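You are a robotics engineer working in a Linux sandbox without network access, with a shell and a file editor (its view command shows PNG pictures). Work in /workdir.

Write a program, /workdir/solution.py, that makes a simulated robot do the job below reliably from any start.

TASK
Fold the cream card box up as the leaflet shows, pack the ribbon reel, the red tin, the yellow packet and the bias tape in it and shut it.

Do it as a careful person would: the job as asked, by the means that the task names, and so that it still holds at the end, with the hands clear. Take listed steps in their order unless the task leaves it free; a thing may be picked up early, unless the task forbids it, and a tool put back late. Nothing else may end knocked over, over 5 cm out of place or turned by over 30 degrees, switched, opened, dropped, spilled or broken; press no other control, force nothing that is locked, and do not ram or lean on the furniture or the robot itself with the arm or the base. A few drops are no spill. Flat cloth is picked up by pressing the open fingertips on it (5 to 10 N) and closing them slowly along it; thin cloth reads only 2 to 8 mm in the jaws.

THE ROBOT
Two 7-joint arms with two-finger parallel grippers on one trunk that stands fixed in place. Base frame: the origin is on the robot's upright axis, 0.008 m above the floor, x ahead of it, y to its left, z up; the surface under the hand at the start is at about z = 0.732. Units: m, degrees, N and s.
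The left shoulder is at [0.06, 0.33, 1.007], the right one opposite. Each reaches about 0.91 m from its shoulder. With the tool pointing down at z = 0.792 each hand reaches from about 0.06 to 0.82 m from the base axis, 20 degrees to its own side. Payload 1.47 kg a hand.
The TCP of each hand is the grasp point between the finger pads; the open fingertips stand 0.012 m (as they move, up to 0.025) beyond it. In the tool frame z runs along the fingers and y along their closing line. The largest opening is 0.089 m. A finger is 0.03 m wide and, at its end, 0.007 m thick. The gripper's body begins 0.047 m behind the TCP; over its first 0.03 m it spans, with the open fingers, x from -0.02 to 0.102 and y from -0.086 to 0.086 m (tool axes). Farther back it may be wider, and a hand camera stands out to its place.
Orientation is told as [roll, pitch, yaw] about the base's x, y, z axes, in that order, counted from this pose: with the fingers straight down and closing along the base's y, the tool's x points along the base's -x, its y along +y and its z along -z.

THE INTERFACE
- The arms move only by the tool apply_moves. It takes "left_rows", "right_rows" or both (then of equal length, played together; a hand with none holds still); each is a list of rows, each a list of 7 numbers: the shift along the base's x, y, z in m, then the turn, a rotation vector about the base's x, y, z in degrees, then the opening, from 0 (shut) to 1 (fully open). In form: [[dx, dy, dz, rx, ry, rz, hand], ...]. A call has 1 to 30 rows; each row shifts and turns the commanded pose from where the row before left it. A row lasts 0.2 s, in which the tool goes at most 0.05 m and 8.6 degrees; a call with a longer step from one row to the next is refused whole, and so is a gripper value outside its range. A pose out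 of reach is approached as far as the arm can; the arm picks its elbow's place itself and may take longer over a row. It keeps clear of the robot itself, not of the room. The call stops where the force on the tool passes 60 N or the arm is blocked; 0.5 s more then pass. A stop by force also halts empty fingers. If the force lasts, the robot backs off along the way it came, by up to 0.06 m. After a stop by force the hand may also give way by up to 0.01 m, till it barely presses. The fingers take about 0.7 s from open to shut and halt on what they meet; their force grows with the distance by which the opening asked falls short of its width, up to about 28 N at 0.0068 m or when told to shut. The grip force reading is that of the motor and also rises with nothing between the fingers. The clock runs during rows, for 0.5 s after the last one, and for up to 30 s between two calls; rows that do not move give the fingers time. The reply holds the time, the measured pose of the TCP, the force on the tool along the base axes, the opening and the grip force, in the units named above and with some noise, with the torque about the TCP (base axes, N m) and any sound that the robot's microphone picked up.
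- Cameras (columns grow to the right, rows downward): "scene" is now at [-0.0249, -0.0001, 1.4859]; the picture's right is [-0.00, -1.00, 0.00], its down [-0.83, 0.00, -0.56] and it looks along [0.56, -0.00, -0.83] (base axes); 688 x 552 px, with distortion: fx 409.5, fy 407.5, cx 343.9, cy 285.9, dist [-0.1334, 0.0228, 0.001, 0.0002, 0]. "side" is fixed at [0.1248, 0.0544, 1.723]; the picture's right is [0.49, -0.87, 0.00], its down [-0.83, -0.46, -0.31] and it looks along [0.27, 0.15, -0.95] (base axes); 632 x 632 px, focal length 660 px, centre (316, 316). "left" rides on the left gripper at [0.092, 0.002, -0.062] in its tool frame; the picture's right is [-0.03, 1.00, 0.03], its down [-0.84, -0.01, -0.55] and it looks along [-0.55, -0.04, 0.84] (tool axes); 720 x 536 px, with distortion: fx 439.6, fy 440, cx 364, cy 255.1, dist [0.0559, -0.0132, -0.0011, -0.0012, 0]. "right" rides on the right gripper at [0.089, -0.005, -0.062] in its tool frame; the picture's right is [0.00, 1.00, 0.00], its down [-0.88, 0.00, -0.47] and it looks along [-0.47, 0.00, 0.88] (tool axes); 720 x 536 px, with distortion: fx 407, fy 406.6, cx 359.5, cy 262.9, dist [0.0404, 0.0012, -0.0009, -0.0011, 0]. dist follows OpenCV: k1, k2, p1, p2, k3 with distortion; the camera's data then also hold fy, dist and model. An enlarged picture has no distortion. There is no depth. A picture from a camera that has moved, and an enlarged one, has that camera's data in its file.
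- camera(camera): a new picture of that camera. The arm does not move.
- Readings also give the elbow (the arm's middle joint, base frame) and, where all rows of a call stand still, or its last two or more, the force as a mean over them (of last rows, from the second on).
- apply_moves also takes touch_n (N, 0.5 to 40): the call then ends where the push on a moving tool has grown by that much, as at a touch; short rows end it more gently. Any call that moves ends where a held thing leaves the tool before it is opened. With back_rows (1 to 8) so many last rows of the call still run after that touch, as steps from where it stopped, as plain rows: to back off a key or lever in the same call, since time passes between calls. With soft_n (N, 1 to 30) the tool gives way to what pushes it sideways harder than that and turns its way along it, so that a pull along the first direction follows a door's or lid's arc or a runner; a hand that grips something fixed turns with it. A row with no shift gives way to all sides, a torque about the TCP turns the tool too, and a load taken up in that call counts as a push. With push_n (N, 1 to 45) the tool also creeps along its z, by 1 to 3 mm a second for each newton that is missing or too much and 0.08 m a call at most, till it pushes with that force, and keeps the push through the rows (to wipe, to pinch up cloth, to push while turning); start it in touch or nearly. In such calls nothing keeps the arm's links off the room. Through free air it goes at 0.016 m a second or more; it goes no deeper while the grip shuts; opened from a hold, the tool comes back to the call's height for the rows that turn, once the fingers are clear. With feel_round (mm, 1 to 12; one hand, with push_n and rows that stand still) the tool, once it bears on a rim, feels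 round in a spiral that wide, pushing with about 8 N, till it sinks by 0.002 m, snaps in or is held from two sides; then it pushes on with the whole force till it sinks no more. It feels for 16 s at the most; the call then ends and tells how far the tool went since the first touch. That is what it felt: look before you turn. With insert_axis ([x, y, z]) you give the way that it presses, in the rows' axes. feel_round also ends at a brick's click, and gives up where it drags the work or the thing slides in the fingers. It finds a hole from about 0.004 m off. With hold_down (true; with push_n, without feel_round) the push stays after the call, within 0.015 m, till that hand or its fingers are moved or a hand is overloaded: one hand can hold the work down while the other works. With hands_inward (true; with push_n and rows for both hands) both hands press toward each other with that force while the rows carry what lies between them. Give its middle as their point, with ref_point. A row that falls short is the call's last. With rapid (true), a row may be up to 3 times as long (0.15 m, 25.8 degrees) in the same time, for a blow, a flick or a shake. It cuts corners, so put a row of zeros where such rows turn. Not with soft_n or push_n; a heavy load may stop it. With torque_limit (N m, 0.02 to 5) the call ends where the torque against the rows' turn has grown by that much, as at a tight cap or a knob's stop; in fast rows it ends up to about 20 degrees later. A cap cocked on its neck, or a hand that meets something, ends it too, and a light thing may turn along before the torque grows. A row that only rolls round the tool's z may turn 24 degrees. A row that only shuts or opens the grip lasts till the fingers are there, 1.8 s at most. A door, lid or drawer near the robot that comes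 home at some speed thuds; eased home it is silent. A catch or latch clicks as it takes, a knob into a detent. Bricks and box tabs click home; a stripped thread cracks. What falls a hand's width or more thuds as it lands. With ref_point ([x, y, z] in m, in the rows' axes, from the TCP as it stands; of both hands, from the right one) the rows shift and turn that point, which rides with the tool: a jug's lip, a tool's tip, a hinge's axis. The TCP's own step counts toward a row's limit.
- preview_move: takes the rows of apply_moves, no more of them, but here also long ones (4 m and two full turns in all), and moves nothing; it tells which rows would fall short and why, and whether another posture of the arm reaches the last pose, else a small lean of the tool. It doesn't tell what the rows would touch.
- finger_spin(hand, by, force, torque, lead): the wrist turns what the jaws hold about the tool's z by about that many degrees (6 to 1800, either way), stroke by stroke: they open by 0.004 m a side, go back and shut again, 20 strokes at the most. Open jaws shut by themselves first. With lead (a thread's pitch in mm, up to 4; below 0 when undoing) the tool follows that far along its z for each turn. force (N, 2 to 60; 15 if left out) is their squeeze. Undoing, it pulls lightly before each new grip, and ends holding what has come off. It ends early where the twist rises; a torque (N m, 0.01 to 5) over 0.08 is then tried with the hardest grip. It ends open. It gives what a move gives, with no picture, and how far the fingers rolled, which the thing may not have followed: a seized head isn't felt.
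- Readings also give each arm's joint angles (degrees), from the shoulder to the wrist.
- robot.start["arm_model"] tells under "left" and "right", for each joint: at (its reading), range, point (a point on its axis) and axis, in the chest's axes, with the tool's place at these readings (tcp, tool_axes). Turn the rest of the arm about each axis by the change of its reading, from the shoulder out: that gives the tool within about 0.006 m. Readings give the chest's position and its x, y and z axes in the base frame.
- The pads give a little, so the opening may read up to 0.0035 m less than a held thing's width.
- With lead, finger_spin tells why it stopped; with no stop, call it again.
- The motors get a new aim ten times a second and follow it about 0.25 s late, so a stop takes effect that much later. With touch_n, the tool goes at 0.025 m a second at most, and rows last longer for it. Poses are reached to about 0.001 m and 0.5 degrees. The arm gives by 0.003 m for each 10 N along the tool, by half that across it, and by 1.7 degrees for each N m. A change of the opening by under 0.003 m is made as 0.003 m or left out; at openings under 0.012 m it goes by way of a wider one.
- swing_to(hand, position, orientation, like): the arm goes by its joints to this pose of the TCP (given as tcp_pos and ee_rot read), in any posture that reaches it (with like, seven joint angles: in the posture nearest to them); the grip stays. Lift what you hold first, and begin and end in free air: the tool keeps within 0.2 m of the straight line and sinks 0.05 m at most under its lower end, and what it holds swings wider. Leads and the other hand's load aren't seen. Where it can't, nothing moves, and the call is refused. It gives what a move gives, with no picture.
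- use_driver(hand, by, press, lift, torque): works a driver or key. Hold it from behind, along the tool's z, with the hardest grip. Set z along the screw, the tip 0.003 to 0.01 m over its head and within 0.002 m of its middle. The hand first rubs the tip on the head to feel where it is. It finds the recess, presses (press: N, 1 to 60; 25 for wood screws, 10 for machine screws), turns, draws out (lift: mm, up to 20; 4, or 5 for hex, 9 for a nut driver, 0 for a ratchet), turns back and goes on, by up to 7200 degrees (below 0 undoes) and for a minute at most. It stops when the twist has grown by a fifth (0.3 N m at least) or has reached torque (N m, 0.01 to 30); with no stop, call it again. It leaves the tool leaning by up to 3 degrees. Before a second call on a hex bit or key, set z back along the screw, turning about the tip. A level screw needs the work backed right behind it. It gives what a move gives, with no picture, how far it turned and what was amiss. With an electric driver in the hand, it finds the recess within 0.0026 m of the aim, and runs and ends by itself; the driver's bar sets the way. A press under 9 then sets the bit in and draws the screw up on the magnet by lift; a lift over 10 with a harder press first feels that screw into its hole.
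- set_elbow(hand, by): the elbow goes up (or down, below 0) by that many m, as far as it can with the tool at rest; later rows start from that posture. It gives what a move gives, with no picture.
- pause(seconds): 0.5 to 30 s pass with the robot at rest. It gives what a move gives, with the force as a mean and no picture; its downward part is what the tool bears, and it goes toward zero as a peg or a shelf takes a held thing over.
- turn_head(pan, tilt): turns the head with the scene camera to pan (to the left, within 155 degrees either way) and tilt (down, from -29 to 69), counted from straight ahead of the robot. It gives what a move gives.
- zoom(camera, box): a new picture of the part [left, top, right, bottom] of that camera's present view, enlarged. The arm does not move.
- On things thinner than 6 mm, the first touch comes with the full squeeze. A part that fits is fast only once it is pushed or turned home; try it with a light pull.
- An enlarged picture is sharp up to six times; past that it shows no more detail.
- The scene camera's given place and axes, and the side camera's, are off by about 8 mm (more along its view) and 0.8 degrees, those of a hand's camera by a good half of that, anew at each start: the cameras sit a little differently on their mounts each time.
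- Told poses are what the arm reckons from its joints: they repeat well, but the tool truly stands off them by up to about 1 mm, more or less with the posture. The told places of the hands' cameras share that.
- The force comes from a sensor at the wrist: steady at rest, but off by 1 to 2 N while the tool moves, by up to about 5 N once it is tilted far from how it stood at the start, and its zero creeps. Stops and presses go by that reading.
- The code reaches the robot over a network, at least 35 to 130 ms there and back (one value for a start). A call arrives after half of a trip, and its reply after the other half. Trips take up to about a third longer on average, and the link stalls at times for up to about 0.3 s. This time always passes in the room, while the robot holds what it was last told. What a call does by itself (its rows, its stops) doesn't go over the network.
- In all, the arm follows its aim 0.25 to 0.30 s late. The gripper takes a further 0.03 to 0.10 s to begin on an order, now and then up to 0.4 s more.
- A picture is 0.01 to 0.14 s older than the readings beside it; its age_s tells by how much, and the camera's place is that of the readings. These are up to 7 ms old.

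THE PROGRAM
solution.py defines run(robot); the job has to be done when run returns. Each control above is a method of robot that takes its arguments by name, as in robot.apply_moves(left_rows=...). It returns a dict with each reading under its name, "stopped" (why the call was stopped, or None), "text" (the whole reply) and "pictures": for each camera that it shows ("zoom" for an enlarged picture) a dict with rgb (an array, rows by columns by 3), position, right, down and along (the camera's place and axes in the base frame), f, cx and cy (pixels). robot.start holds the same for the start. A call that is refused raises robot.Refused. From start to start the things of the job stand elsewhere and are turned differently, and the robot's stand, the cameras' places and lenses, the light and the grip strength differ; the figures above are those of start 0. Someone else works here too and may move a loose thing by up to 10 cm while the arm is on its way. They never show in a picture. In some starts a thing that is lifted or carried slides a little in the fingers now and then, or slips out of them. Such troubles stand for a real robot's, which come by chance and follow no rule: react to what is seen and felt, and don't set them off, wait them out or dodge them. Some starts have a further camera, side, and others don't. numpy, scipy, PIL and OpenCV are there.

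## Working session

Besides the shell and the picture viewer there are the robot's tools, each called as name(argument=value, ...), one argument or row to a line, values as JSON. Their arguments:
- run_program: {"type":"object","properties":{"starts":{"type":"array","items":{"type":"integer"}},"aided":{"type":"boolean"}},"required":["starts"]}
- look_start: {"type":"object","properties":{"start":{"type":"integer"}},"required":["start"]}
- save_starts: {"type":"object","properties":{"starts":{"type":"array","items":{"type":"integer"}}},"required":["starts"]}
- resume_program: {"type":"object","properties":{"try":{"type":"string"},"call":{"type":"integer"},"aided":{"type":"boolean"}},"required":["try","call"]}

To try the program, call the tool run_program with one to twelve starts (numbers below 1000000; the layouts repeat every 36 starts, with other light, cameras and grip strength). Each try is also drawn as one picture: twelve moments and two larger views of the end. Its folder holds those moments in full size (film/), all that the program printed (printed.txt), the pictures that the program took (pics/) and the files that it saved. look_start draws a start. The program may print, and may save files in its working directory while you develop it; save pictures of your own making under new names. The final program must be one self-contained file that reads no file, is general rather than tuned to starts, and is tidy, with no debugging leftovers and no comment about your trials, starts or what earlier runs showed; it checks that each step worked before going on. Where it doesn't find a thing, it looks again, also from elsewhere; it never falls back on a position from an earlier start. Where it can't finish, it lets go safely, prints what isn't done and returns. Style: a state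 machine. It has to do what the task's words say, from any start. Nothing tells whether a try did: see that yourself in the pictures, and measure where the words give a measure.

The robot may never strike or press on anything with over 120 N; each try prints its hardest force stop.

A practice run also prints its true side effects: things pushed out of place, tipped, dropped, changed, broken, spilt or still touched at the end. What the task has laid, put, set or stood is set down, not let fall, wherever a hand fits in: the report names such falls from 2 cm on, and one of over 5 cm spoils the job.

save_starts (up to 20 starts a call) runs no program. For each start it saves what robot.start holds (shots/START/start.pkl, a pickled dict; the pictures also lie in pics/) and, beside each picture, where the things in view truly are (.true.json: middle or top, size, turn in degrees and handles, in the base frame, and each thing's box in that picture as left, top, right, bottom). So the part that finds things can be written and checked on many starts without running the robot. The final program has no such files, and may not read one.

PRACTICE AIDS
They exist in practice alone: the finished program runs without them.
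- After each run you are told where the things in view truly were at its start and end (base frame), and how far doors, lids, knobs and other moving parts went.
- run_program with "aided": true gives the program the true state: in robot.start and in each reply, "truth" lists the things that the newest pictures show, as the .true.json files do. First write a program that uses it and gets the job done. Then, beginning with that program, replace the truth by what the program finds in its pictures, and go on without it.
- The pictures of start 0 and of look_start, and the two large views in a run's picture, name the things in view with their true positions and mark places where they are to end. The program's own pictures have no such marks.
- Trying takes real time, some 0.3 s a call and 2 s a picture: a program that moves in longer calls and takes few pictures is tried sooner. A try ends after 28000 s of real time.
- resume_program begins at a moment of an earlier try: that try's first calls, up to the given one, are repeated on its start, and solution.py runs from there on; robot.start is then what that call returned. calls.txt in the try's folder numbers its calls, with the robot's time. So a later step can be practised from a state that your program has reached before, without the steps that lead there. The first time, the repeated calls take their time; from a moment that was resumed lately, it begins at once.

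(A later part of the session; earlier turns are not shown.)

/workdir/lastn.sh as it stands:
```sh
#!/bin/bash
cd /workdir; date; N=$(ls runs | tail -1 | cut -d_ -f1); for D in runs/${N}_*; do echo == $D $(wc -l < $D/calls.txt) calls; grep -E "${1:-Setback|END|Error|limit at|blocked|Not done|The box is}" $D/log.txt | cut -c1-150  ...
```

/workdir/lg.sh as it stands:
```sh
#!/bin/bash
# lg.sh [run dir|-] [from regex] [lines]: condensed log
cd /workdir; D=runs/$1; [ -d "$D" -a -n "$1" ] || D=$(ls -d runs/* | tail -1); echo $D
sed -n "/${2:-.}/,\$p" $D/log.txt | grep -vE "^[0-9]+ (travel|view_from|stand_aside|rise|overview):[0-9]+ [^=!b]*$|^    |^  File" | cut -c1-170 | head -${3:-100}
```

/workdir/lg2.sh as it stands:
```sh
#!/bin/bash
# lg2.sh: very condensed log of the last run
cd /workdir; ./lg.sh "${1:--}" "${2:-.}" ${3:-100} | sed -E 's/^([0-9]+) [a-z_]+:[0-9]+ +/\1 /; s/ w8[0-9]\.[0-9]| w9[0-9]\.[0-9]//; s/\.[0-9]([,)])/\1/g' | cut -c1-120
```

run_program(
  starts=[50,121,61,62,63,64,65,66,67,68,70,71],
  aided=true,
)

```text
start 50: the program ran to its end; ended at 720 s after 338 calls; force stops 0; side effects: none; picture: runs/079_start50/film.png
truly, at the start (base frame, m): cream card box middle [0.379, 0.04, 0.745], turned -4.0 degrees; ribbon reel middle [0.339, -0.177, 0.754], turned -12.0 degrees; cream card box inside top [0.379, 0.042, 0.747], turned -4.0 degrees; red tin middle [0.275, -0.179, 0.752], turned 4.0 degrees; yellow packet middle [0.422, -0.215, 0.752], turned 149.0 degrees; bias tape middle [0.573, 0.026, 0.753], turned 80.0 degrees; cream card box right side middle [0.492, 0.032, 0.745], turned to -0.0 degrees (shut 90.0, open 0.0); cream card box right back ear middle [0.5, 0.139, 0.745], turned to 0.0 degrees (shut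 90.0, open 0.0); cream card box back wall middle [0.387, 0.148, 0.745], turned to -0.0 degrees (shut 90.0, open 0.0); cream card box right front ear middle [0.484, -0.075, 0.745], turned to -0.0 degrees (shut 90.0, open 0.0); cream card box front wall middle [0.371, -0.068, 0.745], turned to -0.0 degrees (shut 90.0, open 0.0); cream card box inner wall middle [0.367, -0.127, 0.745], turned to -0.0 degrees (shut 90.0, open 0.0); cream card box wall top middle [0.369, -0.098, 0.745], turned to -0.0 degrees (shut 90.0, open 0.0); leaflet middle [0.734, 0.057, 0.877], turned -98.0 degrees; cream card box left side middle [0.266, 0.048, 0.745], turned to -0.0 degrees (shut 90.0, open 0.0); cream card box right lid wing middle [0.497, 0.247, 0.745], turned to 0.0 degrees (shut 90.0, open 0.0)
truly, at the end (base frame, m): cream card box middle [0.431, 0.024, 0.745], turned 5.0 degrees; ribbon reel middle [0.457, 0.065, 0.757], turned -21.0 degrees; cream card box inside top [0.43, 0.026, 0.747], turned 5.0 degrees; red tin middle [0.403, -0.016, 0.755], turned 9.0 degrees; yellow packet middle [0.471, -0.002, 0.755], turned 96.0 degrees; bias tape middle [0.389, 0.054, 0.756], turned 96.0 degrees
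truly, parts that move: cream card box right side turns from 90 (shut) to 0 (open) degrees: -0 at the start, -0 to 153.1 on the way, 90.5 at the end; cream card box right back ear turns from 90 (shut) to 0 (open) degrees: 0 at the start, -52.6 to 172 on the way, 89.5 at the end; cream card box back wall turns from 90 (shut) to 0 (open) degrees: -0 at the start, -0.1 to 90.5 on the way, 87 at the end; cream card box right front ear turns from 90 (shut) to 0 (open) degrees: -0 at the start, -52.6 to 172 on the way, 89.6 at the end; cream card box front wall turns from 90 (shut) to 0 (open) degrees: -0 at the start, -0 to 90.7 on the way, 89.5 at the end; cream card box inner wall turns from 90 (shut) to 0 (open) degrees: -0 at the start, -0 to 129.7 on the way, 95.3 at the end; cream card box wall top turns from 90 (shut) to 0 (open) degrees: -0 at the start, -0 to 87.5 on the way, 83.9 at the end; cream card box left side turns from 90 (shut) to 0 (open) degrees: -0 at the start, -0 to 153.1 on the way, 91.3 at the end

start 121: the program ran to its end; ended at 745 s after 360 calls; force stops 0; side effects: none; picture: runs/079_start121/film.png
truly, at the start (base frame, m): cream card box middle [0.578, 0.169, 0.751], turned 0.0 degrees; ribbon reel middle [0.514, -0.053, 0.759], turned 133.0 degrees; cream card box inside top [0.578, 0.17, 0.752], turned 0.0 degrees; red tin middle [0.542, -0.157, 0.758], turned -121.0 degrees; yellow packet middle [0.651, -0.151, 0.757], turned 148.0 degrees; bias tape middle [0.764, -0.071, 0.758], turned -150.0 degrees; cream card box left side middle [0.465, 0.168, 0.751], turned to -0.0 degrees (shut 90.0, open 0.0); cream card box left back ear middle [0.464, 0.276, 0.751], turned to 0.0 degrees (shut 90.0, open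 0.0); cream card box left front ear middle [0.465, 0.061, 0.751], turned to -0.0 degrees (shut 90.0, open 0.0); cream card box back wall middle [0.577, 0.277, 0.751], turned to 0.0 degrees (shut 90.0, open 0.0); cream card box front wall middle [0.578, 0.06, 0.751], turned to -0.0 degrees (shut 90.0, open 0.0); cream card box wall top middle [0.578, 0.031, 0.751], turned to -0.0 degrees (shut 90.0, open 0.0); cream card box left lid wing middle [0.474, 0.383, 0.751], turned to 0.0 degrees (shut 90.0, open 0.0); cream card box inner wall middle [0.579, 0.001, 0.751], turned to -0.0 degrees (shut 90.0, open 0.0); cream card box lid middle [0.577, 0.38, 0.751], turned to 0.0 degrees (shut 90.0, open 0.0); cream card box right side middle [0.691, 0.169, 0.751], turned to -0.0 degrees (shut 90.0, open 0.0)
truly, at the end (base frame, m): cream card box middle [0.543, -0.046, 0.751], turned 4.0 degrees; ribbon reel middle [0.568, -0.007, 0.762], turned 122.0 degrees; cream card box inside top [0.542, -0.044, 0.752], turned 4.0 degrees; red tin middle [0.513, -0.085, 0.761], turned -132.0 degrees; yellow packet middle [0.582, -0.075, 0.76], turned 94.0 degrees; bias tape middle [0.502, -0.015, 0.761], turned -86.0 degrees
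truly, parts that move: cream card box left side turns from 90 (shut) to 0 (open) degrees: -0 at the start, -0.3 to 146.8 on the way, 89.4 at the end; cream card box left back ear turns from 90 (shut) to 0 (open) degrees: 0 at the start, -27.9 to 171.3 on the way, 89.4 at the end; cream card box left front ear turns from 90 (shut) to 0 (open) degrees: -0 at the start, -27.9 to 171.6 on the way, 89.6 at the end; cream card box back wall turns from 90 (shut) to 0 (open) degrees: 0 at the start, -0.1 to 90.5 on the way, 87.1 at the end; cream card box front wall turns from 90 (shut) to 0 (open) degrees: -0 at the start, -0 to 90.5 on the way, 89.5 at the end; cream card box wall top turns from 90 (shut) to 0 (open) degrees: -0 at the start, -0.1 to 88.2 on the way, 86.1 at the end; cream card box left lid wing turns from 90 (shut) to 0 (open) degrees: 0 at the start, 0 to 152.6 on the way, 90.2 at the end; cream card box inner wall turns from 90 (shut) to 0 (open) degrees: -0 at the start, -0.1 to 113.1 on the way, 93.1 at the end

start 61: the program ran to its end; ended at 1086 s after 544 calls; force stops 0; side effects: none; picture: runs/079_start61/film.png
truly, at the start (base frame, m): cream card box middle [0.482, 0.165, 0.732], turned 35.0 degrees; ribbon reel middle [0.433, -0.058, 0.74], turned -30.0 degrees; cream card box inside top [0.481, 0.167, 0.733], turned 35.0 degrees; red tin middle [0.654, -0.01, 0.74], turned 158.0 degrees; yellow packet middle [0.646, -0.14, 0.739], turned -105.0 degrees; bias tape middle [0.549, -0.07, 0.74], turned -50.0 degrees; cream card box inner wall middle [0.579, 0.028, 0.732], turned to -0.0 degrees (shut 90.0, open 0.0); cream card box back wall middle [0.419, 0.253, 0.732], turned to -0.0 degrees (shut 90.0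, open 0.0); cream card box wall top middle [0.562, 0.052, 0.732], turned to -0.0 degrees (shut 90.0, open 0.0); cream card box left back ear middle [0.328, 0.187, 0.732], turned to 0.0 degrees (shut 90.0, open 0.0); cream card box left front ear middle [0.452, 0.012, 0.732], turned to -0.0 degrees (shut 90.0, open 0.0); cream card box left side middle [0.39, 0.1, 0.732], turned to -0.0 degrees (shut 90.0, open 0.0); cream card box front wall middle [0.545, 0.077, 0.732], turned to -0.0 degrees (shut 90.0, open 0.0); cream card box lid middle [0.36, 0.337, 0.732], turned to -0.0 degrees (shut 90.0, open 0.0); cream card box right back ear middle [0.512, 0.318, 0.732], turned to 0.0 degrees (shut 90.0, open 0.0); cream card box left lid wing middle [0.274, 0.281, 0.732], turned to 0.0 degrees (shut 90.0, open 0.0)
truly, at the end (base frame, m): cream card box middle [0.464, 0.018, 0.732], turned -6.0 degrees; ribbon reel middle [0.496, 0.053, 0.743], turned -67.0 degrees; cream card box inside top [0.464, 0.02, 0.733], turned -6.0 degrees; red tin middle [0.429, -0.017, 0.743], turned 123.0 degrees; yellow packet middle [0.499, -0.016, 0.742], turned -96.0 degrees; bias tape middle [0.427, 0.056, 0.743], turned -96.0 degrees
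truly, parts that move: cream card box inner wall turns from 90 (shut) to 0 (open) degrees: -0 at the start, -0 to 116.5 on the way, 94.7 at the end; cream card box back wall turns from 90 (shut) to 0 (open) degrees: -0 at the start, -0.1 to 90.5 on the way, 87.2 at the end; cream card box wall top turns from 90 (shut) to 0 (open) degrees: -0 at the start, -0 to 87.2 on the way, 84.5 at the end; cream card box left back ear turns from 90 (shut) to 0 (open) degrees: 0 at the start, -20.8 to 172 on the way, 89.4 at the end; cream card box left front ear turns from 90 (shut) to 0 (open) degrees: -0 at the start, -20.8 to 172 on the way, 89.6 at the end; cream card box left side turns from 90 (shut) to 0 (open) degrees: -0 at the start, -0 to 143.7 on the way, 89.4 at the end; cream card box front wall turns from 90 (shut) to 0 (open) degrees: -0 at the start, -0 to 90.6 on the way, 89.5 at the end; cream card box lid turns from 90 (shut) to 0 (open) degrees: -0 at the start, -0 to 92.9 on the way, 92.9 at the end

start 62: the program ran to its end; ended at 693 s after 330 calls; force stops 0; side effects: none; picture: runs/079_start62/film.png
truly, at the start (base frame, m): cream card box middle [0.54, 0.165, 0.741], turned -4.0 degrees; ribbon reel middle [0.541, -0.118, 0.75], turned 85.0 degrees; cream card box inside top [0.54, 0.166, 0.742], turned -4.0 degrees; red tin middle [0.773, -0.149, 0.749], turned 110.0 degrees; yellow packet middle [0.65, -0.126, 0.749], turned -8.0 degrees; bias tape middle [0.649, -0.03, 0.749], turned -177.0 degrees; cream card box left side middle [0.427, 0.173, 0.741], turned to -0.0 degrees (shut 90.0, open 0.0); cream card box left front ear middle [0.419, 0.065, 0.741], turned to -0.0 degrees (shut 90.0, open 0.0); cream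 card box inner wall middle [0.528, -0.002, 0.741], turned to -0.0 degrees (shut 90.0, open 0.0); cream card box left back ear middle [0.435, 0.28, 0.741], turned to 0.0 degrees (shut 90.0, open 0.0); cream card box front wall middle [0.532, 0.057, 0.741], turned to -0.0 degrees (shut 90.0, open 0.0); cream card box wall top middle [0.53, 0.027, 0.741], turned to -0.0 degrees (shut 90.0, open 0.0); cream card box back wall middle [0.548, 0.273, 0.741], turned to -0.0 degrees (shut 90.0, open 0.0); cream card box right side middle [0.653, 0.157, 0.741], turned to -0.0 degrees (shut 90.0, open 0.0); cream card box left lid wing middle [0.453, 0.386, 0.741], turned to 0.0 degrees (shut 90.0, open 0.0); cream card box right front ear middle [0.645, 0.049, 0.741], turned to -0.0 degrees (shut 90.0, open 0.0)
truly, at the end (base frame, m): cream card box middle [0.491, 0.029, 0.741], turned 9.0 degrees; ribbon reel middle [0.512, 0.068, 0.753], turned 64.0 degrees; cream card box inside top [0.49, 0.031, 0.742], turned 9.0 degrees; red tin middle [0.463, -0.015, 0.752], turned 103.0 degrees; yellow packet middle [0.531, 0.003, 0.752], turned -81.0 degrees; bias tape middle [0.446, 0.055, 0.752], turned 98.0 degrees
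truly, parts that move: cream card box left side turns from 90 (shut) to 0 (open) degrees: -0 at the start, -0 to 148.6 on the way, 89.5 at the end; cream card box left front ear turns from 90 (shut) to 0 (open) degrees: -0 at the start, -35.4 to 172 on the way, 89.6 at the end; cream card box inner wall turns from 90 (shut) to 0 (open) degrees: -0 at the start, -0 to 111.2 on the way, 93.7 at the end; cream card box left back ear turns from 90 (shut) to 0 (open) degrees: 0 at the start, -35.3 to 172 on the way, 89.4 at the end; cream card box front wall turns from 90 (shut) to 0 (open) degrees: -0 at the start, -0 to 90.5 on the way, 89.5 at the end; cream card box wall top turns from 90 (shut) to 0 (open) degrees: -0 at the start, -0 to 88 on the way, 85.5 at the end; cream card box back wall turns from 90 (shut) to 0 (open) degrees: -0 at the start, -0.1 to 90.5 on the way, 87.1 at the end; cream card box right side turns from 90 (shut) to 0 (open) degrees: -0 at the start, -0 to 147.6 on the way, 89.1 at the end

start 63: the program ran to its end; ended at 822 s after 391 calls; force stops 0; side effects: none; picture: runs/079_start63/film.png
truly, at the start (base frame, m): cream card box middle [0.526, 0.139, 0.747], turned -79.0 degrees; ribbon reel middle [0.297, -0.032, 0.756], turned -136.0 degrees; cream card box inside top [0.527, 0.139, 0.749], turned -79.0 degrees; red tin middle [0.526, -0.181, 0.755], turned 161.0 degrees; yellow packet middle [0.474, -0.099, 0.755], turned -106.0 degrees; bias tape middle [0.375, -0.055, 0.755], turned -168.0 degrees; cream card box left front ear middle [0.398, 0.229, 0.747], turned to -0.0 degrees (shut 90.0, open 0.0); cream card box front wall middle [0.42, 0.118, 0.747], turned to -0.0 degrees (shut 90.0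, open 0.0); cream card box wall top middle [0.39, 0.112, 0.747], turned to -0.0 degrees (shut 90.0, open 0.0); cream card box left side middle [0.504, 0.25, 0.747], turned to -0.0 degrees (shut 90.0, open 0.0); cream card box inner wall middle [0.361, 0.106, 0.747], turned to -0.0 degrees (shut 90.0, open 0.0); cream card box right side middle [0.548, 0.028, 0.747], turned to -0.0 degrees (shut 90.0, open 0.0); cream card box right front ear middle [0.442, 0.007, 0.747], turned to -0.0 degrees (shut 90.0, open 0.0); leaflet middle [0.831, -0.112, 0.878], turned -122.0 degrees; cream card box right back ear middle [0.653, 0.049, 0.747], turned to 0.0 degrees (shut 90.0, open 0.0); cream card box left back ear middle [0.609, 0.27, 0.747], turned to 0.0 degrees (shut 90.0, open 0.0)
truly, at the end (base frame, m): cream card box middle [0.486, 0.0, 0.747], turned 6.0 degrees; ribbon reel middle [0.509, 0.043, 0.759], turned -175.0 degrees; cream card box inside top [0.486, 0.002, 0.749], turned 6.0 degrees; red tin middle [0.455, -0.04, 0.758], turned 152.0 degrees; yellow packet middle [0.524, -0.025, 0.758], turned -84.0 degrees; bias tape middle [0.442, 0.029, 0.758], turned 97.0 degrees
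truly, parts that move: cream card box left front ear turns from 90 (shut) to 0 (open) degrees: -0 at the start, -18.4 to 172 on the way, 89.6 at the end; cream card box front wall turns from 90 (shut) to 0 (open) degrees: -0 at the start, -0 to 91 on the way, 89.5 at the end; cream card box wall top turns from 90 (shut) to 0 (open) degrees: -0 at the start, -0 to 87.4 on the way, 85.1 at the end; cream card box left side turns from 90 (shut) to 0 (open) degrees: -0 at the start, -0.4 to 142.8 on the way, 89.5 at the end; cream card box inner wall turns from 90 (shut) to 0 (open) degrees: -0 at the start, -0 to 116.1 on the way, 94.1 at the end; cream card box right side turns from 90 (shut) to 0 (open) degrees: -0 at the start, -0 to 146.8 on the way, 89.5 at the end; cream card box right front ear turns from 90 (shut) to 0 (open) degrees: -0 at the start, -27.9 to 171.4 on the way, 89.6 at the end; cream card box right back ear turns from 90 (shut) to 0 (open) degrees: 0 at the start, -27.9 to 172 on the way, 89.4 at the end

start 64: the program ran to its end; ended at 754 s after 366 calls; force stops 0; side effects: none; picture: runs/079_start64/film.png
truly, at the start (base frame, m): cream card box middle [0.602, 0.215, 0.739], turned -11.0 degrees; ribbon reel middle [0.366, -0.017, 0.748], turned -81.0 degrees; cream card box inside top [0.602, 0.216, 0.74], turned -11.0 degrees; red tin middle [0.468, -0.032, 0.746], turned -63.0 degrees; yellow packet middle [0.649, -0.203, 0.746], turned -12.0 degrees; bias tape middle [0.519, -0.153, 0.747], turned -174.0 degrees; cream card box left side middle [0.491, 0.236, 0.739], turned to -0.0 degrees (shut 90.0, open 0.0); cream card box left front ear middle [0.47, 0.131, 0.739], turned to -0.0 degrees (shut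 90.0, open 0.0); cream card box inner wall middle [0.57, 0.05, 0.739], turned to -0.0 degrees (shut 90.0, open 0.0); cream card box left back ear middle [0.511, 0.342, 0.739], turned to 0.0 degrees (shut 90.0, open 0.0); cream card box wall top middle [0.575, 0.079, 0.739], turned to -0.0 degrees (shut 90.0, open 0.0); cream card box front wall middle [0.581, 0.108, 0.739], turned to -0.0 degrees (shut 90.0, open 0.0); cream card box back wall middle [0.622, 0.321, 0.739], turned to -0.0 degrees (shut 90.0, open 0.0); cream card box left lid wing middle [0.542, 0.445, 0.739], turned to 0.0 degrees (shut 90.0, open 0.0); cream card box right front ear middle [0.692, 0.088, 0.739], turned to -0.0 degrees (shut 90.0, open 0.0)
truly, at the end (base frame, m): cream card box middle [0.491, 0.001, 0.739], turned 3.0 degrees; ribbon reel middle [0.515, 0.041, 0.751], turned -168.0 degrees; cream card box inside top [0.49, 0.002, 0.74], turned 3.0 degrees; red tin middle [0.457, -0.037, 0.749], turned -74.0 degrees; yellow packet middle [0.529, -0.025, 0.749], turned -87.0 degrees; bias tape middle [0.448, 0.032, 0.75], turned 93.0 degrees
truly, parts that move: cream card box left side turns from 90 (shut) to 0 (open) degrees: -0 at the start, -0 to 146.6 on the way, 89.4 at the end; cream card box left front ear turns from 90 (shut) to 0 (open) degrees: -0 at the start, -27.9 to 172 on the way, 89.6 at the end; cream card box inner wall turns from 90 (shut) to 0 (open) degrees: -0 at the start, -0 to 116.9 on the way, 92.5 at the end; cream card box left back ear turns from 90 (shut) to 0 (open) degrees: 0 at the start, -27.9 to 172 on the way, 89.4 at the end; cream card box wall top turns from 90 (shut) to 0 (open) degrees: -0 at the start, -0 to 88.9 on the way, 86.7 at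 the end; cream card box front wall turns from 90 (shut) to 0 (open) degrees: -0 at the start, -0 to 90.8 on the way, 89.5 at the end; cream card box back wall turns from 90 (shut) to 0 (open) degrees: -0 at the start, -0.1 to 90.5 on the way, 87.1 at the end; cream card box left lid wing turns from 90 (shut) to 0 (open) degrees: 0 at the start, 0 to 148.1 on the way, 88 at the end

start 65: the program ran to its end; ended at 709 s after 342 calls; force stops 0; side effects: none; picture: runs/079_start65/film.png
truly, at the start (base frame, m): cream card box middle [0.409, 0.264, 0.746], turned -11.0 degrees; ribbon reel middle [0.372, -0.101, 0.754], turned -133.0 degrees; cream card box inside top [0.409, 0.266, 0.748], turned -11.0 degrees; red tin middle [0.337, 0.011, 0.753], turned -45.0 degrees; yellow packet middle [0.539, -0.013, 0.753], turned 15.0 degrees; bias tape middle [0.529, -0.127, 0.754], turned -68.0 degrees; cream card box front wall middle [0.389, 0.157, 0.746], turned to -0.0 degrees (shut 90.0, open 0.0); cream card box wall top middle [0.383, 0.128, 0.746], turned to -0.0 degrees (shut 90.0, open 0.0); cream card box right front ear middle [0.5, 0.137, 0.746], turned to -0.0 degrees (shut 90.0, open 0.0); cream card box inner wall middle [0.378, 0.099, 0.746], turned to -0.0 degrees (shut 90.0, open 0.0); cream card box right side middle [0.52, 0.243, 0.746], turned to -0.0 degrees (shut 90.0, open 0.0); cream card box left front ear middle [0.278, 0.179, 0.746], turned to -0.0 degrees (shut 90.0, open 0.0); cream card box left side middle [0.298, 0.285, 0.746], turned to -0.0 degrees (shut 90.0, open 0.0); cream card box back wall middle [0.429, 0.37, 0.746], turned to -0.0 degrees (shut 90.0, open 0.0); cream card box right back ear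 middle [0.54, 0.349, 0.746], turned to 0.0 degrees (shut 90.0, open 0.0); cream card box left back ear middle [0.318, 0.39, 0.746], turned to 0.0 degrees (shut 90.0, open 0.0)
truly, at the end (base frame, m): cream card box middle [0.516, 0.033, 0.746], turned 20.0 degrees; ribbon reel middle [0.531, 0.077, 0.757], turned -143.0 degrees; cream card box inside top [0.515, 0.034, 0.748], turned 20.0 degrees; red tin middle [0.498, -0.013, 0.756], turned -74.0 degrees; yellow packet middle [0.563, 0.016, 0.756], turned -70.0 degrees; bias tape middle [0.469, 0.05, 0.757], turned -70.0 degrees
truly, parts that move: cream card box front wall turns from 90 (shut) to 0 (open) degrees: -0 at the start, -0 to 90.6 on the way, 89.5 at the end; cream card box wall top turns from 90 (shut) to 0 (open) degrees: -0 at the start, -0 to 86.9 on the way, 83.9 at the end; cream card box right front ear turns from 90 (shut) to 0 (open) degrees: -0 at the start, -30.9 to 172 on the way, 89.6 at the end; cream card box inner wall turns from 90 (shut) to 0 (open) degrees: -0 at the start, -0 to 127.5 on the way, 95.3 at the end; cream card box right side turns from 90 (shut) to 0 (open) degrees: -0 at the start, -0 to 147.6 on the way, 89.5 at the end; cream card box left front ear turns from 90 (shut) to 0 (open) degrees: -0 at the start, -27.9 to 172 on the way, 89.6 at the end; cream card box left side turns from 90 (shut) to 0 (open) degrees: -0 at the start, -0 to 146.7 on the way, 89.5 at the end; cream card box back wall turns from 90 (shut) to 0 (open) degrees: -0 at the start, -0.1 to 90.6 on the way, 87.1 at the end

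start 66: the program ran to its end; ended at 709 s after 343 calls; force stops 0; side effects: none; picture: runs/079_start66/film.png
truly, at the start (base frame, m): cream card box middle [0.515, 0.163, 0.738], turned 31.0 degrees; ribbon reel middle [0.65, -0.173, 0.746], turned 179.0 degrees; cream card box inside top [0.514, 0.164, 0.739], turned 31.0 degrees; red tin middle [0.511, -0.152, 0.745], turned 54.0 degrees; yellow packet middle [0.583, -0.066, 0.745], turned -35.0 degrees; bias tape middle [0.725, -0.116, 0.745], turned -21.0 degrees; cream card box left back ear middle [0.363, 0.195, 0.738], turned to 0.0 degrees (shut 90.0, open 0.0); cream card box back wall middle [0.459, 0.255, 0.738], turned to -0.0 degrees (shut 90.0, open 0.0); cream card box left side middle [0.419, 0.103, 0.738], turned to -0.0 degrees (shut 90.0, open 0.0); cream card box inner wall middle [0.603, 0.02, 0.738], turned to -0.0 degrees (shut 90.0, open 0.0); cream card box left lid wing middle [0.316, 0.292, 0.738], turned to 0.0 degrees (shut 90.0, open 0.0); cream card box lid middle [0.405, 0.343, 0.738], turned to 0.0 degrees (shut 90.0, open 0.0); cream card box wall top middle [0.587, 0.045, 0.738], turned to -0.0 degrees (shut 90.0, open 0.0); cream card box right back ear middle [0.555, 0.313, 0.738], turned to 0.0 degrees (shut 90.0, open 0.0); cream card box left front ear middle [0.475, 0.012, 0.738], turned to -0.0 degrees (shut 90.0, open 0.0); cream card box right side middle [0.612, 0.222, 0.738], turned to -0.0 degrees (shut 90.0, open 0.0)
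truly, at the end (base frame, m): cream card box middle [0.482, 0.013, 0.738], turned 4.0 degrees; ribbon reel middle [0.506, 0.053, 0.749], turned 168.0 degrees; cream card box inside top [0.482, 0.015, 0.739], turned 4.0 degrees; red tin middle [0.451, -0.028, 0.748], turned 44.0 degrees; yellow packet middle [0.52, -0.015, 0.748], turned -86.0 degrees; bias tape middle [0.44, 0.043, 0.748], turned -85.0 degrees
truly, parts that move: cream card box left back ear turns from 90 (shut) to 0 (open) degrees: 0 at the start, -36.4 to 172 on the way, 89.4 at the end; cream card box back wall turns from 90 (shut) to 0 (open) degrees: -0 at the start, -0.1 to 90.5 on the way, 87.1 at the end; cream card box left side turns from 90 (shut) to 0 (open) degrees: -0 at the start, -0 to 148.8 on the way, 89.4 at the end; cream card box inner wall turns from 90 (shut) to 0 (open) degrees: -0 at the start, -0 to 132.5 on the way, 95.3 at the end; cream card box left lid wing turns from 90 (shut) to 0 (open) degrees: 0 at the start, 0 to 153 on the way, 90.3 at the end; cream card box lid turns from 90 (shut) to 0 (open) degrees: 0 at the start, 0 to 93.1 on the way, 93.1 at the end; cream card box wall top turns from 90 (shut) to 0 (open) degrees: -0 at the start, -0.1 to 87.4 on the way, 83.9 at the end; cream card box right back ear turns from 90 (shut) to 0 (open) degrees: 0 at the start, -32.2 to 172 on the way, 89.4 at the end

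start 67: the program ran to its end; ended at 668 s after 318 calls; force stops 0; side effects: none; picture: runs/079_start67/film.png
truly, at the start (base frame, m): cream card box middle [0.474, 0.109, 0.739], turned 11.0 degrees; ribbon reel middle [0.457, -0.121, 0.748], turned 83.0 degrees; cream card box inside top [0.474, 0.111, 0.741], turned 11.0 degrees; red tin middle [0.577, -0.229, 0.747], turned -110.0 degrees; yellow packet middle [0.48, -0.236, 0.747], turned -163.0 degrees; bias tape middle [0.345, -0.244, 0.747], turned -7.0 degrees; cream card box back wall middle [0.453, 0.215, 0.739], turned to -0.0 degrees (shut 90.0, open 0.0); cream card box left side middle [0.363, 0.087, 0.739], turned to -0.0 degrees (shut 90.0, open 0.0); cream card box left back ear middle [0.342, 0.192, 0.739], turned to 0.0 degrees (shut 90.0, open 0.0); cream card box front wall middle [0.496, 0.003, 0.739], turned to -0.0 degrees (shut 90.0, open 0.0); cream card box right side middle [0.585, 0.132, 0.739], turned to -0.0 degrees (shut 90.0, open 0.0); cream card box left front ear middle [0.385, -0.018, 0.739], turned to -0.0 degrees (shut 90.0, open 0.0); cream card box right back ear middle [0.564, 0.237, 0.739], turned to 0.0 degrees (shut 90.0, open 0.0); cream card box wall top middle [0.501, -0.026, 0.739], turned to -0.0 degrees (shut 90.0, open 0.0); cream card box lid middle [0.432, 0.316, 0.739], turned to -0.0 degrees (shut 90.0, open 0.0); cream card box right front ear middle [0.606, 0.026, 0.739], turned to -0.0 degrees (shut 90.0, open 0.0)
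truly, at the end (base frame, m): cream card box middle [0.441, 0.04, 0.739], turned 5.0 degrees; ribbon reel middle [0.468, 0.082, 0.751], turned 58.0 degrees; cream card box inside top [0.441, 0.042, 0.741], turned 5.0 degrees; red tin middle [0.412, 0.002, 0.75], turned -70.0 degrees; yellow packet middle [0.481, 0.013, 0.75], turned 95.0 degrees; bias tape middle [0.4, 0.073, 0.75], turned -85.0 degrees; cream card box left back ear middle [0.377, 0.114, 0.766], turned to 89.5 degrees (shut 90.0, open 0.0)
truly, parts that move: cream card box back wall turns from 90 (shut) to 0 (open) degrees: -0 at the start, -0.1 to 90.5 on the way, 87 at the end; cream card box left side turns from 90 (shut) to 0 (open) degrees: -0 at the start, -0 to 150.7 on the way, 89.3 at the end; cream card box left back ear turns from 90 (shut) to 0 (open) degrees: 0 at the start, -44.1 to 170.8 on the way, 89.5 at the end; cream card box front wall turns from 90 (shut) to 0 (open) degrees: -0 at the start, -0 to 90.6 on the way, 89.5 at the end; cream card box right side turns from 90 (shut) to 0 (open) degrees: -0 at the start, -0 to 152 on the way, 90.5 at the end; cream card box left front ear turns from 90 (shut) to 0 (open) degrees: -0 at the start, -44.1 to 172 on the way, 89.6 at the end; cream card box right back ear turns from 90 (shut) to 0 (open) degrees: 0 at the start, -48.2 to 172 on the way, 89.5 at the end; cream card box wall top turns from 90 (shut) to 0 (open) degrees: -0 at the start, -0.4 to 85.4 on the way, 82.5 at the end

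start 68: the program ran to its end; ended at 905 s after 441 calls; force stops 2, the hardest at 60 N; side effects: none; picture: runs/079_start68/film.png
truly, at the start (base frame, m): cream card box middle [0.481, 0.097, 0.741], turned 9.0 degrees; ribbon reel middle [0.625, -0.047, 0.749], turned -126.0 degrees; cream card box inside top [0.48, 0.099, 0.742], turned 9.0 degrees; red tin middle [0.541, -0.151, 0.748], turned 27.0 degrees; yellow packet middle [0.776, -0.068, 0.748], turned 22.0 degrees; bias tape middle [0.633, -0.142, 0.749], turned -101.0 degrees; cream card box back wall middle [0.464, 0.204, 0.741], turned to -0.0 degrees (shut 90.0, open 0.0); cream card box left back ear middle [0.353, 0.187, 0.741], turned to 0.0 degrees (shut 90.0, open 0.0); cream card box inner wall middle [0.506, -0.068, 0.741], turned to -0.0 degrees (shut 90.0, open 0.0); cream card box left side middle [0.369, 0.08, 0.741], turned to -0.0 degrees (shut 90.0, open 0.0); cream card box lid middle [0.449, 0.306, 0.741], turned to 0.0 degrees (shut 90.0, open 0.0); cream card box wall top middle [0.502, -0.039, 0.741], turned to -0.0 degrees (shut 90.0, open 0.0); cream card box right back ear middle [0.576, 0.221, 0.741], turned to 0.0 degrees (shut 90.0, open 0.0); cream card box left lid wing middle [0.347, 0.294, 0.741], turned to 0.0 degrees (shut 90.0, open 0.0); cream card box right side middle [0.593, 0.114, 0.741], turned to -0.0 degrees (shut 90.0, open 0.0); cream card box left front ear middle [0.385, -0.026, 0.741], turned to -0.0 degrees (shut 90.0, open 0.0)
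truly, at the end (base frame, m): cream card box middle [0.48, -0.012, 0.741], turned 9.0 degrees; ribbon reel middle [0.502, 0.022, 0.752], turned -131.0 degrees; cream card box inside top [0.479, -0.01, 0.742], turned 9.0 degrees; red tin middle [0.455, -0.066, 0.751], turned 20.0 degrees; yellow packet middle [0.521, -0.039, 0.751], turned 99.0 degrees; bias tape middle [0.434, 0.013, 0.752], turned -80.0 degrees; cream card box wall top middle [0.492, -0.09, 0.794], turned to 89.8 degrees (shut 90.0, open 0.0); cream card box front wall middle [0.492, -0.093, 0.768], turned to 89.5 degrees (shut 90.0, open 0.0); cream card box inner wall middle [0.491, -0.086, 0.768], turned to 89.4 degrees (shut 90.0, open 0.0); cream card box right front ear middle [0.549, -0.08, 0.768], turned to 89.6 degrees (shut 90.0, open 0.0); cream card box left front ear middle [0.435, -0.099, 0.768], turned to 89.6 degrees (shut 90.0, open 0.0); cream card box right side middle [0.565, 0.002, 0.768], turned to 89.2 degrees (shut 90.0, open 0.0); cream card box left side middle [0.394, -0.026, 0.768], turned to 89.2 degrees (shut 90.0, open 0.0); cream card box right back ear middle [0.526, 0.069, 0.768], turned to 101.2 degrees (shut 90.0, open 0.0); cream card box left back ear middle [0.41, 0.056, 0.768], turned to 90.0 degrees (shut 90.0, open 0.0); cream card box back wall middle [0.463, 0.095, 0.741], turned to 0.0 degrees (shut 90.0, open 0.0)
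truly, parts that move: cream card box back wall turns from 90 (shut) to 0 (open) degrees: -0 at the start, -0.1 to 6.1 on the way, 0 at the end; cream card box left back ear turns from 90 (shut) to 0 (open) degrees: 0 at the start, -29.3 to 171.3 on the way, 90 at the end; cream card box inner wall turns from 90 (shut) to 0 (open) degrees: -0 at the start, -0 to 113.2 on the way, 89.4 at the end; cream card box left side turns from 90 (shut) to 0 (open) degrees: -0 at the start, -0 to 147.2 on the way, 89.2 at the end; cream card box lid turns from 90 (shut) to 0 (open) degrees: 0 at the start, -0.1 to 1.9 on the way, -0 at the end; cream card box wall top turns from 90 (shut) to 0 (open) degrees: -0 at the start, -0 to 89.9 on the way, 89.8 at the end; cream card box right back ear turns from 90 (shut) to 0 (open) degrees: 0 at the start, -38.1 to 171.8 on the way, 101.2 at the end; cream card box left lid wing turns from 90 (shut) to 0 (open) degrees: 0 at the start, 0 to 155.5 on the way, 92.4 at the end

start 70: the program ran to its end; ended at 617 s after 282 calls; force stops 0; side effects: none; picture: runs/079_start70/film.png
truly, at the start (base frame, m): cream card box middle [0.413, 0.151, 0.733], turned 13.0 degrees; ribbon reel middle [0.53, -0.082, 0.742], turned -133.0 degrees; cream card box inside top [0.413, 0.153, 0.734], turned 13.0 degrees; red tin middle [0.357, -0.206, 0.74], turned -50.0 degrees; yellow packet middle [0.478, -0.18, 0.74], turned -26.0 degrees; bias tape middle [0.282, -0.149, 0.741], turned 116.0 degrees; cream card box inner wall middle [0.45, -0.012, 0.733], turned to -0.0 degrees (shut 90.0, open 0.0); cream card box wall top middle [0.443, 0.016, 0.733], turned to -0.0 degrees (shut 90.0, open 0.0); cream card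 box back wall middle [0.389, 0.257, 0.733], turned to -0.0 degrees (shut 90.0, open 0.0); cream card box right side middle [0.523, 0.176, 0.733], turned to -0.0 degrees (shut 90.0, open 0.0); cream card box front wall middle [0.437, 0.046, 0.733], turned to -0.0 degrees (shut 90.0, open 0.0); cream card box left front ear middle [0.326, 0.021, 0.733], turned to -0.0 degrees (shut 90.0, open 0.0); cream card box right back ear middle [0.5, 0.281, 0.733], turned to 0.0 degrees (shut 90.0, open 0.0); cream card box left side middle [0.303, 0.126, 0.733], turned to -0.0 degrees (shut 90.0, open 0.0); cream card box left back ear middle [0.279, 0.231, 0.733], turned to 0.0 degrees (shut 90.0, open 0.0); cream card box right front ear middle [0.547, 0.071, 0.733], turned to -0.0 degrees (shut 90.0, open 0.0)
truly, at the end (base frame, m): cream card box middle [0.413, 0.044, 0.733], turned -5.0 degrees; ribbon reel middle [0.444, 0.079, 0.745], turned -168.0 degrees; cream card box inside top [0.414, 0.046, 0.734], turned -5.0 degrees; red tin middle [0.377, 0.011, 0.743], turned -86.0 degrees; yellow packet middle [0.447, 0.01, 0.743], turned -96.0 degrees; bias tape middle [0.378, 0.082, 0.744], turned 84.0 degrees; cream card box left back ear middle [0.363, 0.127, 0.76], turned to 89.6 degrees (shut 90.0, open 0.0)
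truly, parts that move: cream card box inner wall turns from 90 (shut) to 0 (open) degrees: -0 at the start, -0 to 131.4 on the way, 95.7 at the end; cream card box wall top turns from 90 (shut) to 0 (open) degrees: -0 at the start, -0.3 to 85.9 on the way, 83.5 at the end; cream card box back wall turns from 90 (shut) to 0 (open) degrees: -0 at the start, -0.2 to 90.5 on the way, 86.9 at the end; cream card box right side turns from 90 (shut) to 0 (open) degrees: -0 at the start, -0 to 152.3 on the way, 90.8 at the end; cream card box front wall turns from 90 (shut) to 0 (open) degrees: -0 at the start, -0 to 90.6 on the way, 89.5 at the end; cream card box left front ear turns from 90 (shut) to 0 (open) degrees: -0 at the start, -27.9 to 172 on the way, 89.6 at the end; cream card box right back ear turns from 90 (shut) to 0 (open) degrees: 0 at the start, -49.5 to 172 on the way, 89.5 at the end; cream card box left side turns from 90 (shut) to 0 (open) degrees: -0 at the start, -0 to 146.8 on the way, 89.4 at the end

start 71: the program ran to its end; ended at 965 s after 480 calls; force stops 0; side effects: none; picture: runs/079_start71/film.png
truly, at the start (base frame, m): cream card box middle [0.605, 0.189, 0.75], turned -11.0 degrees; ribbon reel middle [0.367, -0.092, 0.758], turned -85.0 degrees; cream card box inside top [0.605, 0.19, 0.751], turned -11.0 degrees; red tin middle [0.554, -0.087, 0.757], turned 169.0 degrees; yellow packet middle [0.549, -0.228, 0.757], turned 15.0 degrees; bias tape middle [0.388, 0.013, 0.757], turned -119.0 degrees; cream card box left side middle [0.494, 0.211, 0.75], turned to -0.0 degrees (shut 90.0, open 0.0); cream card box left back ear middle [0.515, 0.316, 0.75], turned to 0.0 degrees (shut 90.0, open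 0.0); cream card box left front ear middle [0.473, 0.106, 0.75], turned to -0.0 degrees (shut 90.0, open 0.0); cream card box back wall middle [0.626, 0.295, 0.75], turned to -0.0 degrees (shut 90.0, open 0.0); cream card box left lid wing middle [0.547, 0.419, 0.75], turned to 0.0 degrees (shut 90.0, open 0.0); cream card box front wall middle [0.583, 0.082, 0.75], turned to -0.0 degrees (shut 90.0, open 0.0); cream card box wall top middle [0.577, 0.053, 0.75], turned to -0.0 degrees (shut 90.0, open 0.0); cream card box inner wall middle [0.571, 0.024, 0.75], turned to -0.0 degrees (shut 90.0, open 0.0); cream card box lid middle [0.647, 0.396, 0.75], turned to -0.0 degrees (shut 90.0, open 0.0); cream card box right side middle [0.716, 0.166, 0.75], turned to -0.0 degrees (shut 90.0, open 0.0)
truly, at the end (base frame, m): cream card box middle [0.519, -0.128, 0.75], turned 5.0 degrees; ribbon reel middle [0.549, -0.11, 0.761], turned -154.0 degrees; cream card box inside top [0.518, -0.127, 0.752], turned 5.0 degrees; red tin middle [0.491, -0.179, 0.76], turned 175.0 degrees; yellow packet middle [0.559, -0.165, 0.76], turned -81.0 degrees; bias tape middle [0.475, -0.119, 0.76], turned -85.0 degrees; cream card box lid flap middle [0.499, 0.122, 0.866], turned to 62.8 degrees (shut 90.0, open 0.0); cream card box wall top middle [0.525, -0.207, 0.803], turned to 85.9 degrees (shut 90.0, open 0.0); cream card box lid middle [0.503, 0.066, 0.797], turned to 38.6 degrees (shut 90.0, open 0.0); cream card box left lid wing middle [0.424, 0.05, 0.815], turned to 94.0 degrees (shut 90.0, open 0.0); cream card box inner wall middle [0.524, -0.203, 0.777], turned to 93.3 degrees (shut 90.0, open 0.0); cream card box front wall middle [0.525, -0.21, 0.777], turned to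 89.5 degrees (shut 90.0, open 0.0); cream card box right lid wing middle [0.585, 0.063, 0.815], turned to 91.4 degrees (shut 90.0, open 0.0); cream card box right front ear middle [0.582, -0.202, 0.777], turned to 89.6 degrees (shut 90.0, open 0.0); cream card box left front ear middle [0.467, -0.211, 0.777], turned to 89.6 degrees (shut 90.0, open 0.0); cream card box right side middle [0.605, -0.122, 0.777], turned to 89.1 degrees (shut 90.0, open 0.0)
truly, parts that move: cream card box left side turns from 90 (shut) to 0 (open) degrees: -0 at the start, -0 to 146.9 on the way, 89.1 at the end; cream card box left back ear turns from 90 (shut) to 0 (open) degrees: 0 at the start, -28 to 172 on the way, 90.5 at the end; cream card box left front ear turns from 90 (shut) to 0 (open) degrees: -0 at the start, -28 to 171.1 on the way, 89.6 at the end; cream card box back wall turns from 90 (shut) to 0 (open) degrees: -0 at the start, -1.1 to 0.1 on the way, -0.7 at the end; cream card box left lid wing turns from 90 (shut) to 0 (open) degrees: 0 at the start, 0 to 158.1 on the way, 94 at the end; cream card box front wall turns from 90 (shut) to 0 (open) degrees: -0 at the start, -0 to 90.6 on the way, 89.5 at the end; cream card box wall top turns from 90 (shut) to 0 (open) degrees: -0 at the start, -0.1 to 87.1 on the way, 85.9 at the end; cream card box inner wall turns from 90 (shut) to 0 (open) degrees: -0 at the start, -0.2 to 121.4 on the way, 93.3 at the end
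```

```bash
cd /workdir && ./lastn.sh
```

```text
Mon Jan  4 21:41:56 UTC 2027
== runs/079_start121 360 calls
      1 The box is folded, packed and shut.
      1 END Sr=89 Sl=89 EFr=90 EFl=90 EBr=89 EBl=89 F=90 T=86 I=93 B=87 L=93 Wr=91 Wl=90 Fl=87
== runs/079_start50 338 calls
      1 The box is folded, packed and shut.
      1 END Sr=90 Sl=91 EFr=90 EFl=90 EBr=90 EBl=90 F=90 T=84 I=95 B=87 L=93 Wr=91 Wl=91 Fl=86
== runs/079_start61 544 calls
      1 Setback in folding up the sides: the pad slips off the card's edge.
      3 Setback in folding up the lid's wings: the pad slips off the card's edge.
      1 Setback in packing the items: the bias tape is not in the fingers.
      1 The box is folded, packed and shut.
      1 END Sr=89 Sl=89 EFr=90 EFl=90 EBr=89 EBl=89 F=90 T=84 I=95 B=87 L=93 Wr=88 Wl=88 Fl=87
== runs/079_start62 330 calls
      1 The box is folded, packed and shut.
      1 END Sr=89 Sl=90 EFr=90 EFl=90 EBr=89 EBl=89 F=90 T=86 I=94 B=87 L=93 Wr=91 Wl=92 Fl=86
== runs/079_start63 391 calls
      1 Setback in folding up the lid's wings: the pad slips off the card's edge.
      1 The box is folded, packed and shut.
      1 END Sr=90 Sl=90 EFr=90 EFl=90 EBr=89 EBl=89 F=90 T=85 I=94 B=87 L=94 Wr=90 Wl=90 Fl=86
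== runs/079_start64 366 calls
      1 Setback in packing the items: the red tin is not in the fingers.
      1 The box is folded, packed and shut.
      1 END Sr=89 Sl=89 EFr=90 EFl=90 EBr=89 EBl=89 F=90 T=87 I=92 B=87 L=93 Wr=91 Wl=88 Fl=86
== runs/079_start65 342 calls
      1 Setback in bringing the lid within reach: the move was stopped: stopped in row 8 (right hand): the held thing left the tool; the commanded pose is now
      1 The box is folded, packed and shut.
      1 END Sr=90 Sl=90 EFr=90 EFl=90 EBr=90 EBl=90 F=90 T=84 I=95 B=87 L=94 Wr=91 Wl=91 Fl=86
== runs/079_start66 343 calls
      1 The box is folded, packed and shut.
      1 END Sr=90 Sl=89 EFr=90 EFl=90 EBr=89 EBl=89 F=90 T=84 I=95 B=87 L=93 Wr=91 Wl=90 Fl=87
== runs/079_start67 318 calls
      1 Setback in packing the items: the move was stopped: stopped in row 13 (right hand): the held thing left the tool; the commanded pose is now the measur
      1 The box is folded, packed and shut.
      1 END Sr=90 Sl=89 EFr=90 EFl=90 EBr=90 EBl=90 F=90 T=82 I=97 B=87 L=93 Wr=91 Wl=89 Fl=87
== runs/079_start68 441 calls
      1 Setback in rolling the inner wall into its slots: the tabs did not click into their slots.
      1 177 roll_wall_again:1283  r(3.4,-53.9,47.6) w46.5 F(-0.5,-1.1,-0.3) EFr=92 EFl=94 F=62 T=42 I=72 box(1.5,29.1,0.8,0.0) !!stopped in row 14 (left hand)
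      1 Setback in rolling the inner wall into its slots: the move was stopped: stopped in row 14 (left hand): the force on the tool passed its limit at 60 N 
      1 196 roll_wall_again:1283  r(2.5,-55.8,48.8) w46.5 F(-0.0,-0.4,1.1) F=62 T=41 I=71 box(0.2,27.6,0.2,0.0) !!stopped in row 14 (left hand): the force on 
      1 Setback in rolling the inner wall into its slots: the move was stopped: stopped in row 14 (left hand): the force on the tool passed its limit at 60 N 
      1 Setback in shutting the lid: the lid sprang open.
      4 Setback in shutting the lid: the box is not where it was.
      1 Not done: shutting the lid.
      1 END Sr=89 Sl=89 EFr=90 EFl=90 EBr=101 EBl=90 F=90 T=90 I=89 B=0 L=-0 Wr=91 Wl=92 Fl=46
== runs/079_start70 282 calls
      1 The box is folded, packed and shut.
      1 END Sr=91 Sl=89 EFr=90 EFl=90 EBr=90 EBl=90 F=90 T=84 I=96 B=87 L=93 Wr=91 Wl=91 Fl=87
== runs/079_start71 480 calls
      1 Setback in packing the items: the red tin is not in the fingers.
      1 Setback in shutting the lid: the lid sprang open.
      1 Setback in shutting the lid: the lid is caught on a wall.
      3 Setback in shutting the lid: the lid sprang open.
      1 Not done: shutting the lid.
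      1 END Sr=89 Sl=89 EFr=90 EFl=90 EBr=92 EBl=90 F=90 T=86 I=93 B=-1 L=39 Wr=91 Wl=94 Fl=63
```

```bash
cd /workdir && cp -r src bak/src079; ./lg2.sh 079_start71 "== shut" 48; ./lg2.sh 079_start68 "== shut" 26;  ./lg2.sh 079_start70 "== shut" 26
```

```text
runs/079_start71
== shut call 325 t 666.3
  # sight_box 509,-17,748,4.9 n191 share 0.89 doubt 0.9 err(-1,-1,0)
330 r(-0,-66,66) w0.0 F(-2,0,12)
331 r(-3,-62,60) w0.0 F(0,2,15)
332 r(-4,-62,59) w0.0 F(2,3,16)
333 r(-4,-59,56) w0.0 F(3,3,15)
334 r(-5,-57,54) w0.0 F(2,3,16)
335 r(-5,-55,51) w0.0 F(2,3,16)
338 l(-0,289,134) F(0,1,0) L=10 Fl=61 box(-1,-24,0,10)
339 l(-0,91,195) F(0,0,-0) box(-1,-40,0,0)
340 l(-0,8,145) F(0,0,0)
341 l(-0,30,122) F(0,0,0)
342 l(-0,62,86) F(0,0,-0)
343 r(-0,-66,64) w0.0 F(-0,0,0)
344 r(-0,-149,72) w0.0 F(-0,1,0) L=18
345 l(-0,51,63) F(0,0,0)
346 r(-0,-140,77) w0.0 F(-0,0,0)
347 r(-0,-78,57) w0.0 F(0,0,0)
348 l(-0,49,54) F(0,1,-0)
349 r(-0,-164,69) w0.0 F(-0,1,0)
350 l(-0,252,250) F(0,1,-0) Fl=44
353 r(-0,-49,53) w0.0 F(0,0,0)
  # items  reel(28,-1|54x54 e4) tape(-40,-5|69x36 e3) tin(-33,-76|49x49 e2) packet(36,-69|59x39 e2)
Setback in shutting the lid: the lid sprang open.
356 l(-0,271,249) F(0,0,-0)
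357 r(-0,-80,247) F(0,1,0)
  # sight_box 511,-60,748,4.7 n249 share 0.41 doubt 2.7 err(-0,2,0)
== shut call 360 t 731.1
361 r(0,-129,177) F(-0,0,0) box(-0,2,0,0)
  # sight_box 511,-56,748,5.0 n157 share 0.83 doubt 0.9 err(-0,-1,0)
363 r(0,-66,111) w0.0 F(0,1,0) box(-0,-1,0,0)
365 r(-1,-64,62) w0.0 F(-0,1,11)
366 r(-2,-62,60) w0.0 F(1,3,10)
367 r(-3,-60,57) w0.0 F(2,3,14)
368 r(-3,-58,54) w0.0 F(2,3,15)
369 r(-4,-56,51) w0.0 F(2,3,15) box(-0,-2,0,0)
370 r(-6,-54,48) w0.0 F(2,3,14)
371 l(0,383,120) F(0,1,0) box(-1,-2,0,0)
373 l(-0,290,132) F(0,1,0) L=41 box(-1,-2,0,2)
374 l(-0,91,195) F(0,1,-0) L=75 box(-1,-3,0,7)
375 l(2,11,146) F(0,5,6) EBr=127 EBl=118 L=95 box(0,-67,0,0)
376 l(-0,31,121) F(2,0,2) EBl=91 L=99 Fl=71
377 l(-0,62,94) F(-3,1,16) L=87 Fl=116 box(0,-67,1,0)
Setback in shutting the lid: the lid is caught on a wall.
378 r(-0,-66,65) w0.0 F(0,0,0)
379 l(-0,83,249) F(0,1,-0) EBr=92 Fl=69 box(0,-67,0,0)
380 r(-0,-86,239) w0.0 F(0,0,0) L=48
  # sight_box 513,-62,748,3.9 n190 share 0.39 doubt 5.0 err(0,-62,1)
runs/079_start68
== shut call 378 t 798.7
  # sight_box 471,36,739,10.9 n72 share 0.36 doubt 2.7 err(-1,-3,-0)
381 r(-0,-66,110) w0.0 F(0,-0,0) box(-1,-3,-0,0)
383 r(-1,-64,63) w0.0 F(1,2,6)
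384 r(-1,-63,61) w0.0 F(1,2,15) box(-1,-4,-0,0)
385 r(-1,-62,59) w0.0 F(1,1,18)
386 r(-1,-61,58) w0.0 F(2,1,19)
387 r(-1,-61,57) w0.0 F(0,1,19) T=90 I=90
388 r(-1,-60,56) w0.0 F(2,1,19)
391 l(-1,289,133) F(0,0,-0) box(-0,-48,-1,0)
392 l(-1,90,195) F(0,0,-0)
393 l(-0,8,145) F(-0,0,-0)
394 l(-0,29,122) F(-0,0,-0)
395 l(-0,63,86) F(0,0,-0)
396 r(0,-66,65) w0.0 F(0,-0,-0)
397 r(-0,-149,72) w0.0 F(0,-0,-0)
398 l(-0,51,63) F(0,0,-0)
399 r(-0,-139,77) w0.0 F(0,0,0)
400 r(-0,-78,58) w0.0 F(0,-0,0)
401 l(-1,49,54) F(0,0,-0)
402 r(-0,-164,70) w0.0 F(-0,-0,0)
403 l(-1,252,249) F(0,0,-0)
406 r(-0,-49,54) w0.0 F(-0,-0,0)
  # items  reel(27,-18|51x51 e2) tape(-42,-14|72x35 e2) tin(-36,-97|46x46 e0) packet(33,-81|59x41 e2)
Setback in shutting the lid: the lid sprang open.
409 l(-1,271,250) F(0,-0,-0)
runs/079_start70
== shut call 254 t 553.5
  # sight_box 411,41,731,-5.6 n176 share 0.95 doubt 1.1 err(0,-1,0)
259 r(-1,-65,65) w0.0 F(-2,-0,12)
260 r(-1,-65,65) w0.0 F(-1,-1,22)
263 l(-0,290,133) F(0,2,0) L=15 Fl=66
264 l(0,91,196) F(1,1,2) Fl=73
265 l(0,9,145) F(1,2,2) L=45 Fl=46
266 l(0,31,122) F(1,3,2) B=90 L=37
267 l(0,63,87) F(1,2,1) L=49
268 r(-1,-66,66) w0.0 F(-2,-1,4)
269 r(0,-150,72) w0.0 F(0,-0,-0)
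270 l(0,52,63) F(0,2,1) L=68
271 r(0,-140,77) w0.0 F(-0,0,-0)
272 r(0,-78,57) w0.0 F(0,-2,-0) EBr=90 EBl=89 B=86 L=74 Fl=105 box(1,-0,0,0)
273 l(1,49,56) F(-0,1,5) L=83 Fl=100 box(1,2,0,0)
274 r(-0,-164,69) w0.0 F(-0,-0,-0) Fl=92
275 l(0,251,250) F(0,0,-0)
278 r(0,-50,54) w0.0 F(0,-0,1) L=93 Wl=91 Fl=87
  # items 
The box is folded, packed and shut.
END Sr=91 Sl=89 EFr=90 EFl=90 EBr=90 EBl=90 F=90 T=84 I=96 B=87 L=93 Wr=91 Wl=91 Fl=87
```

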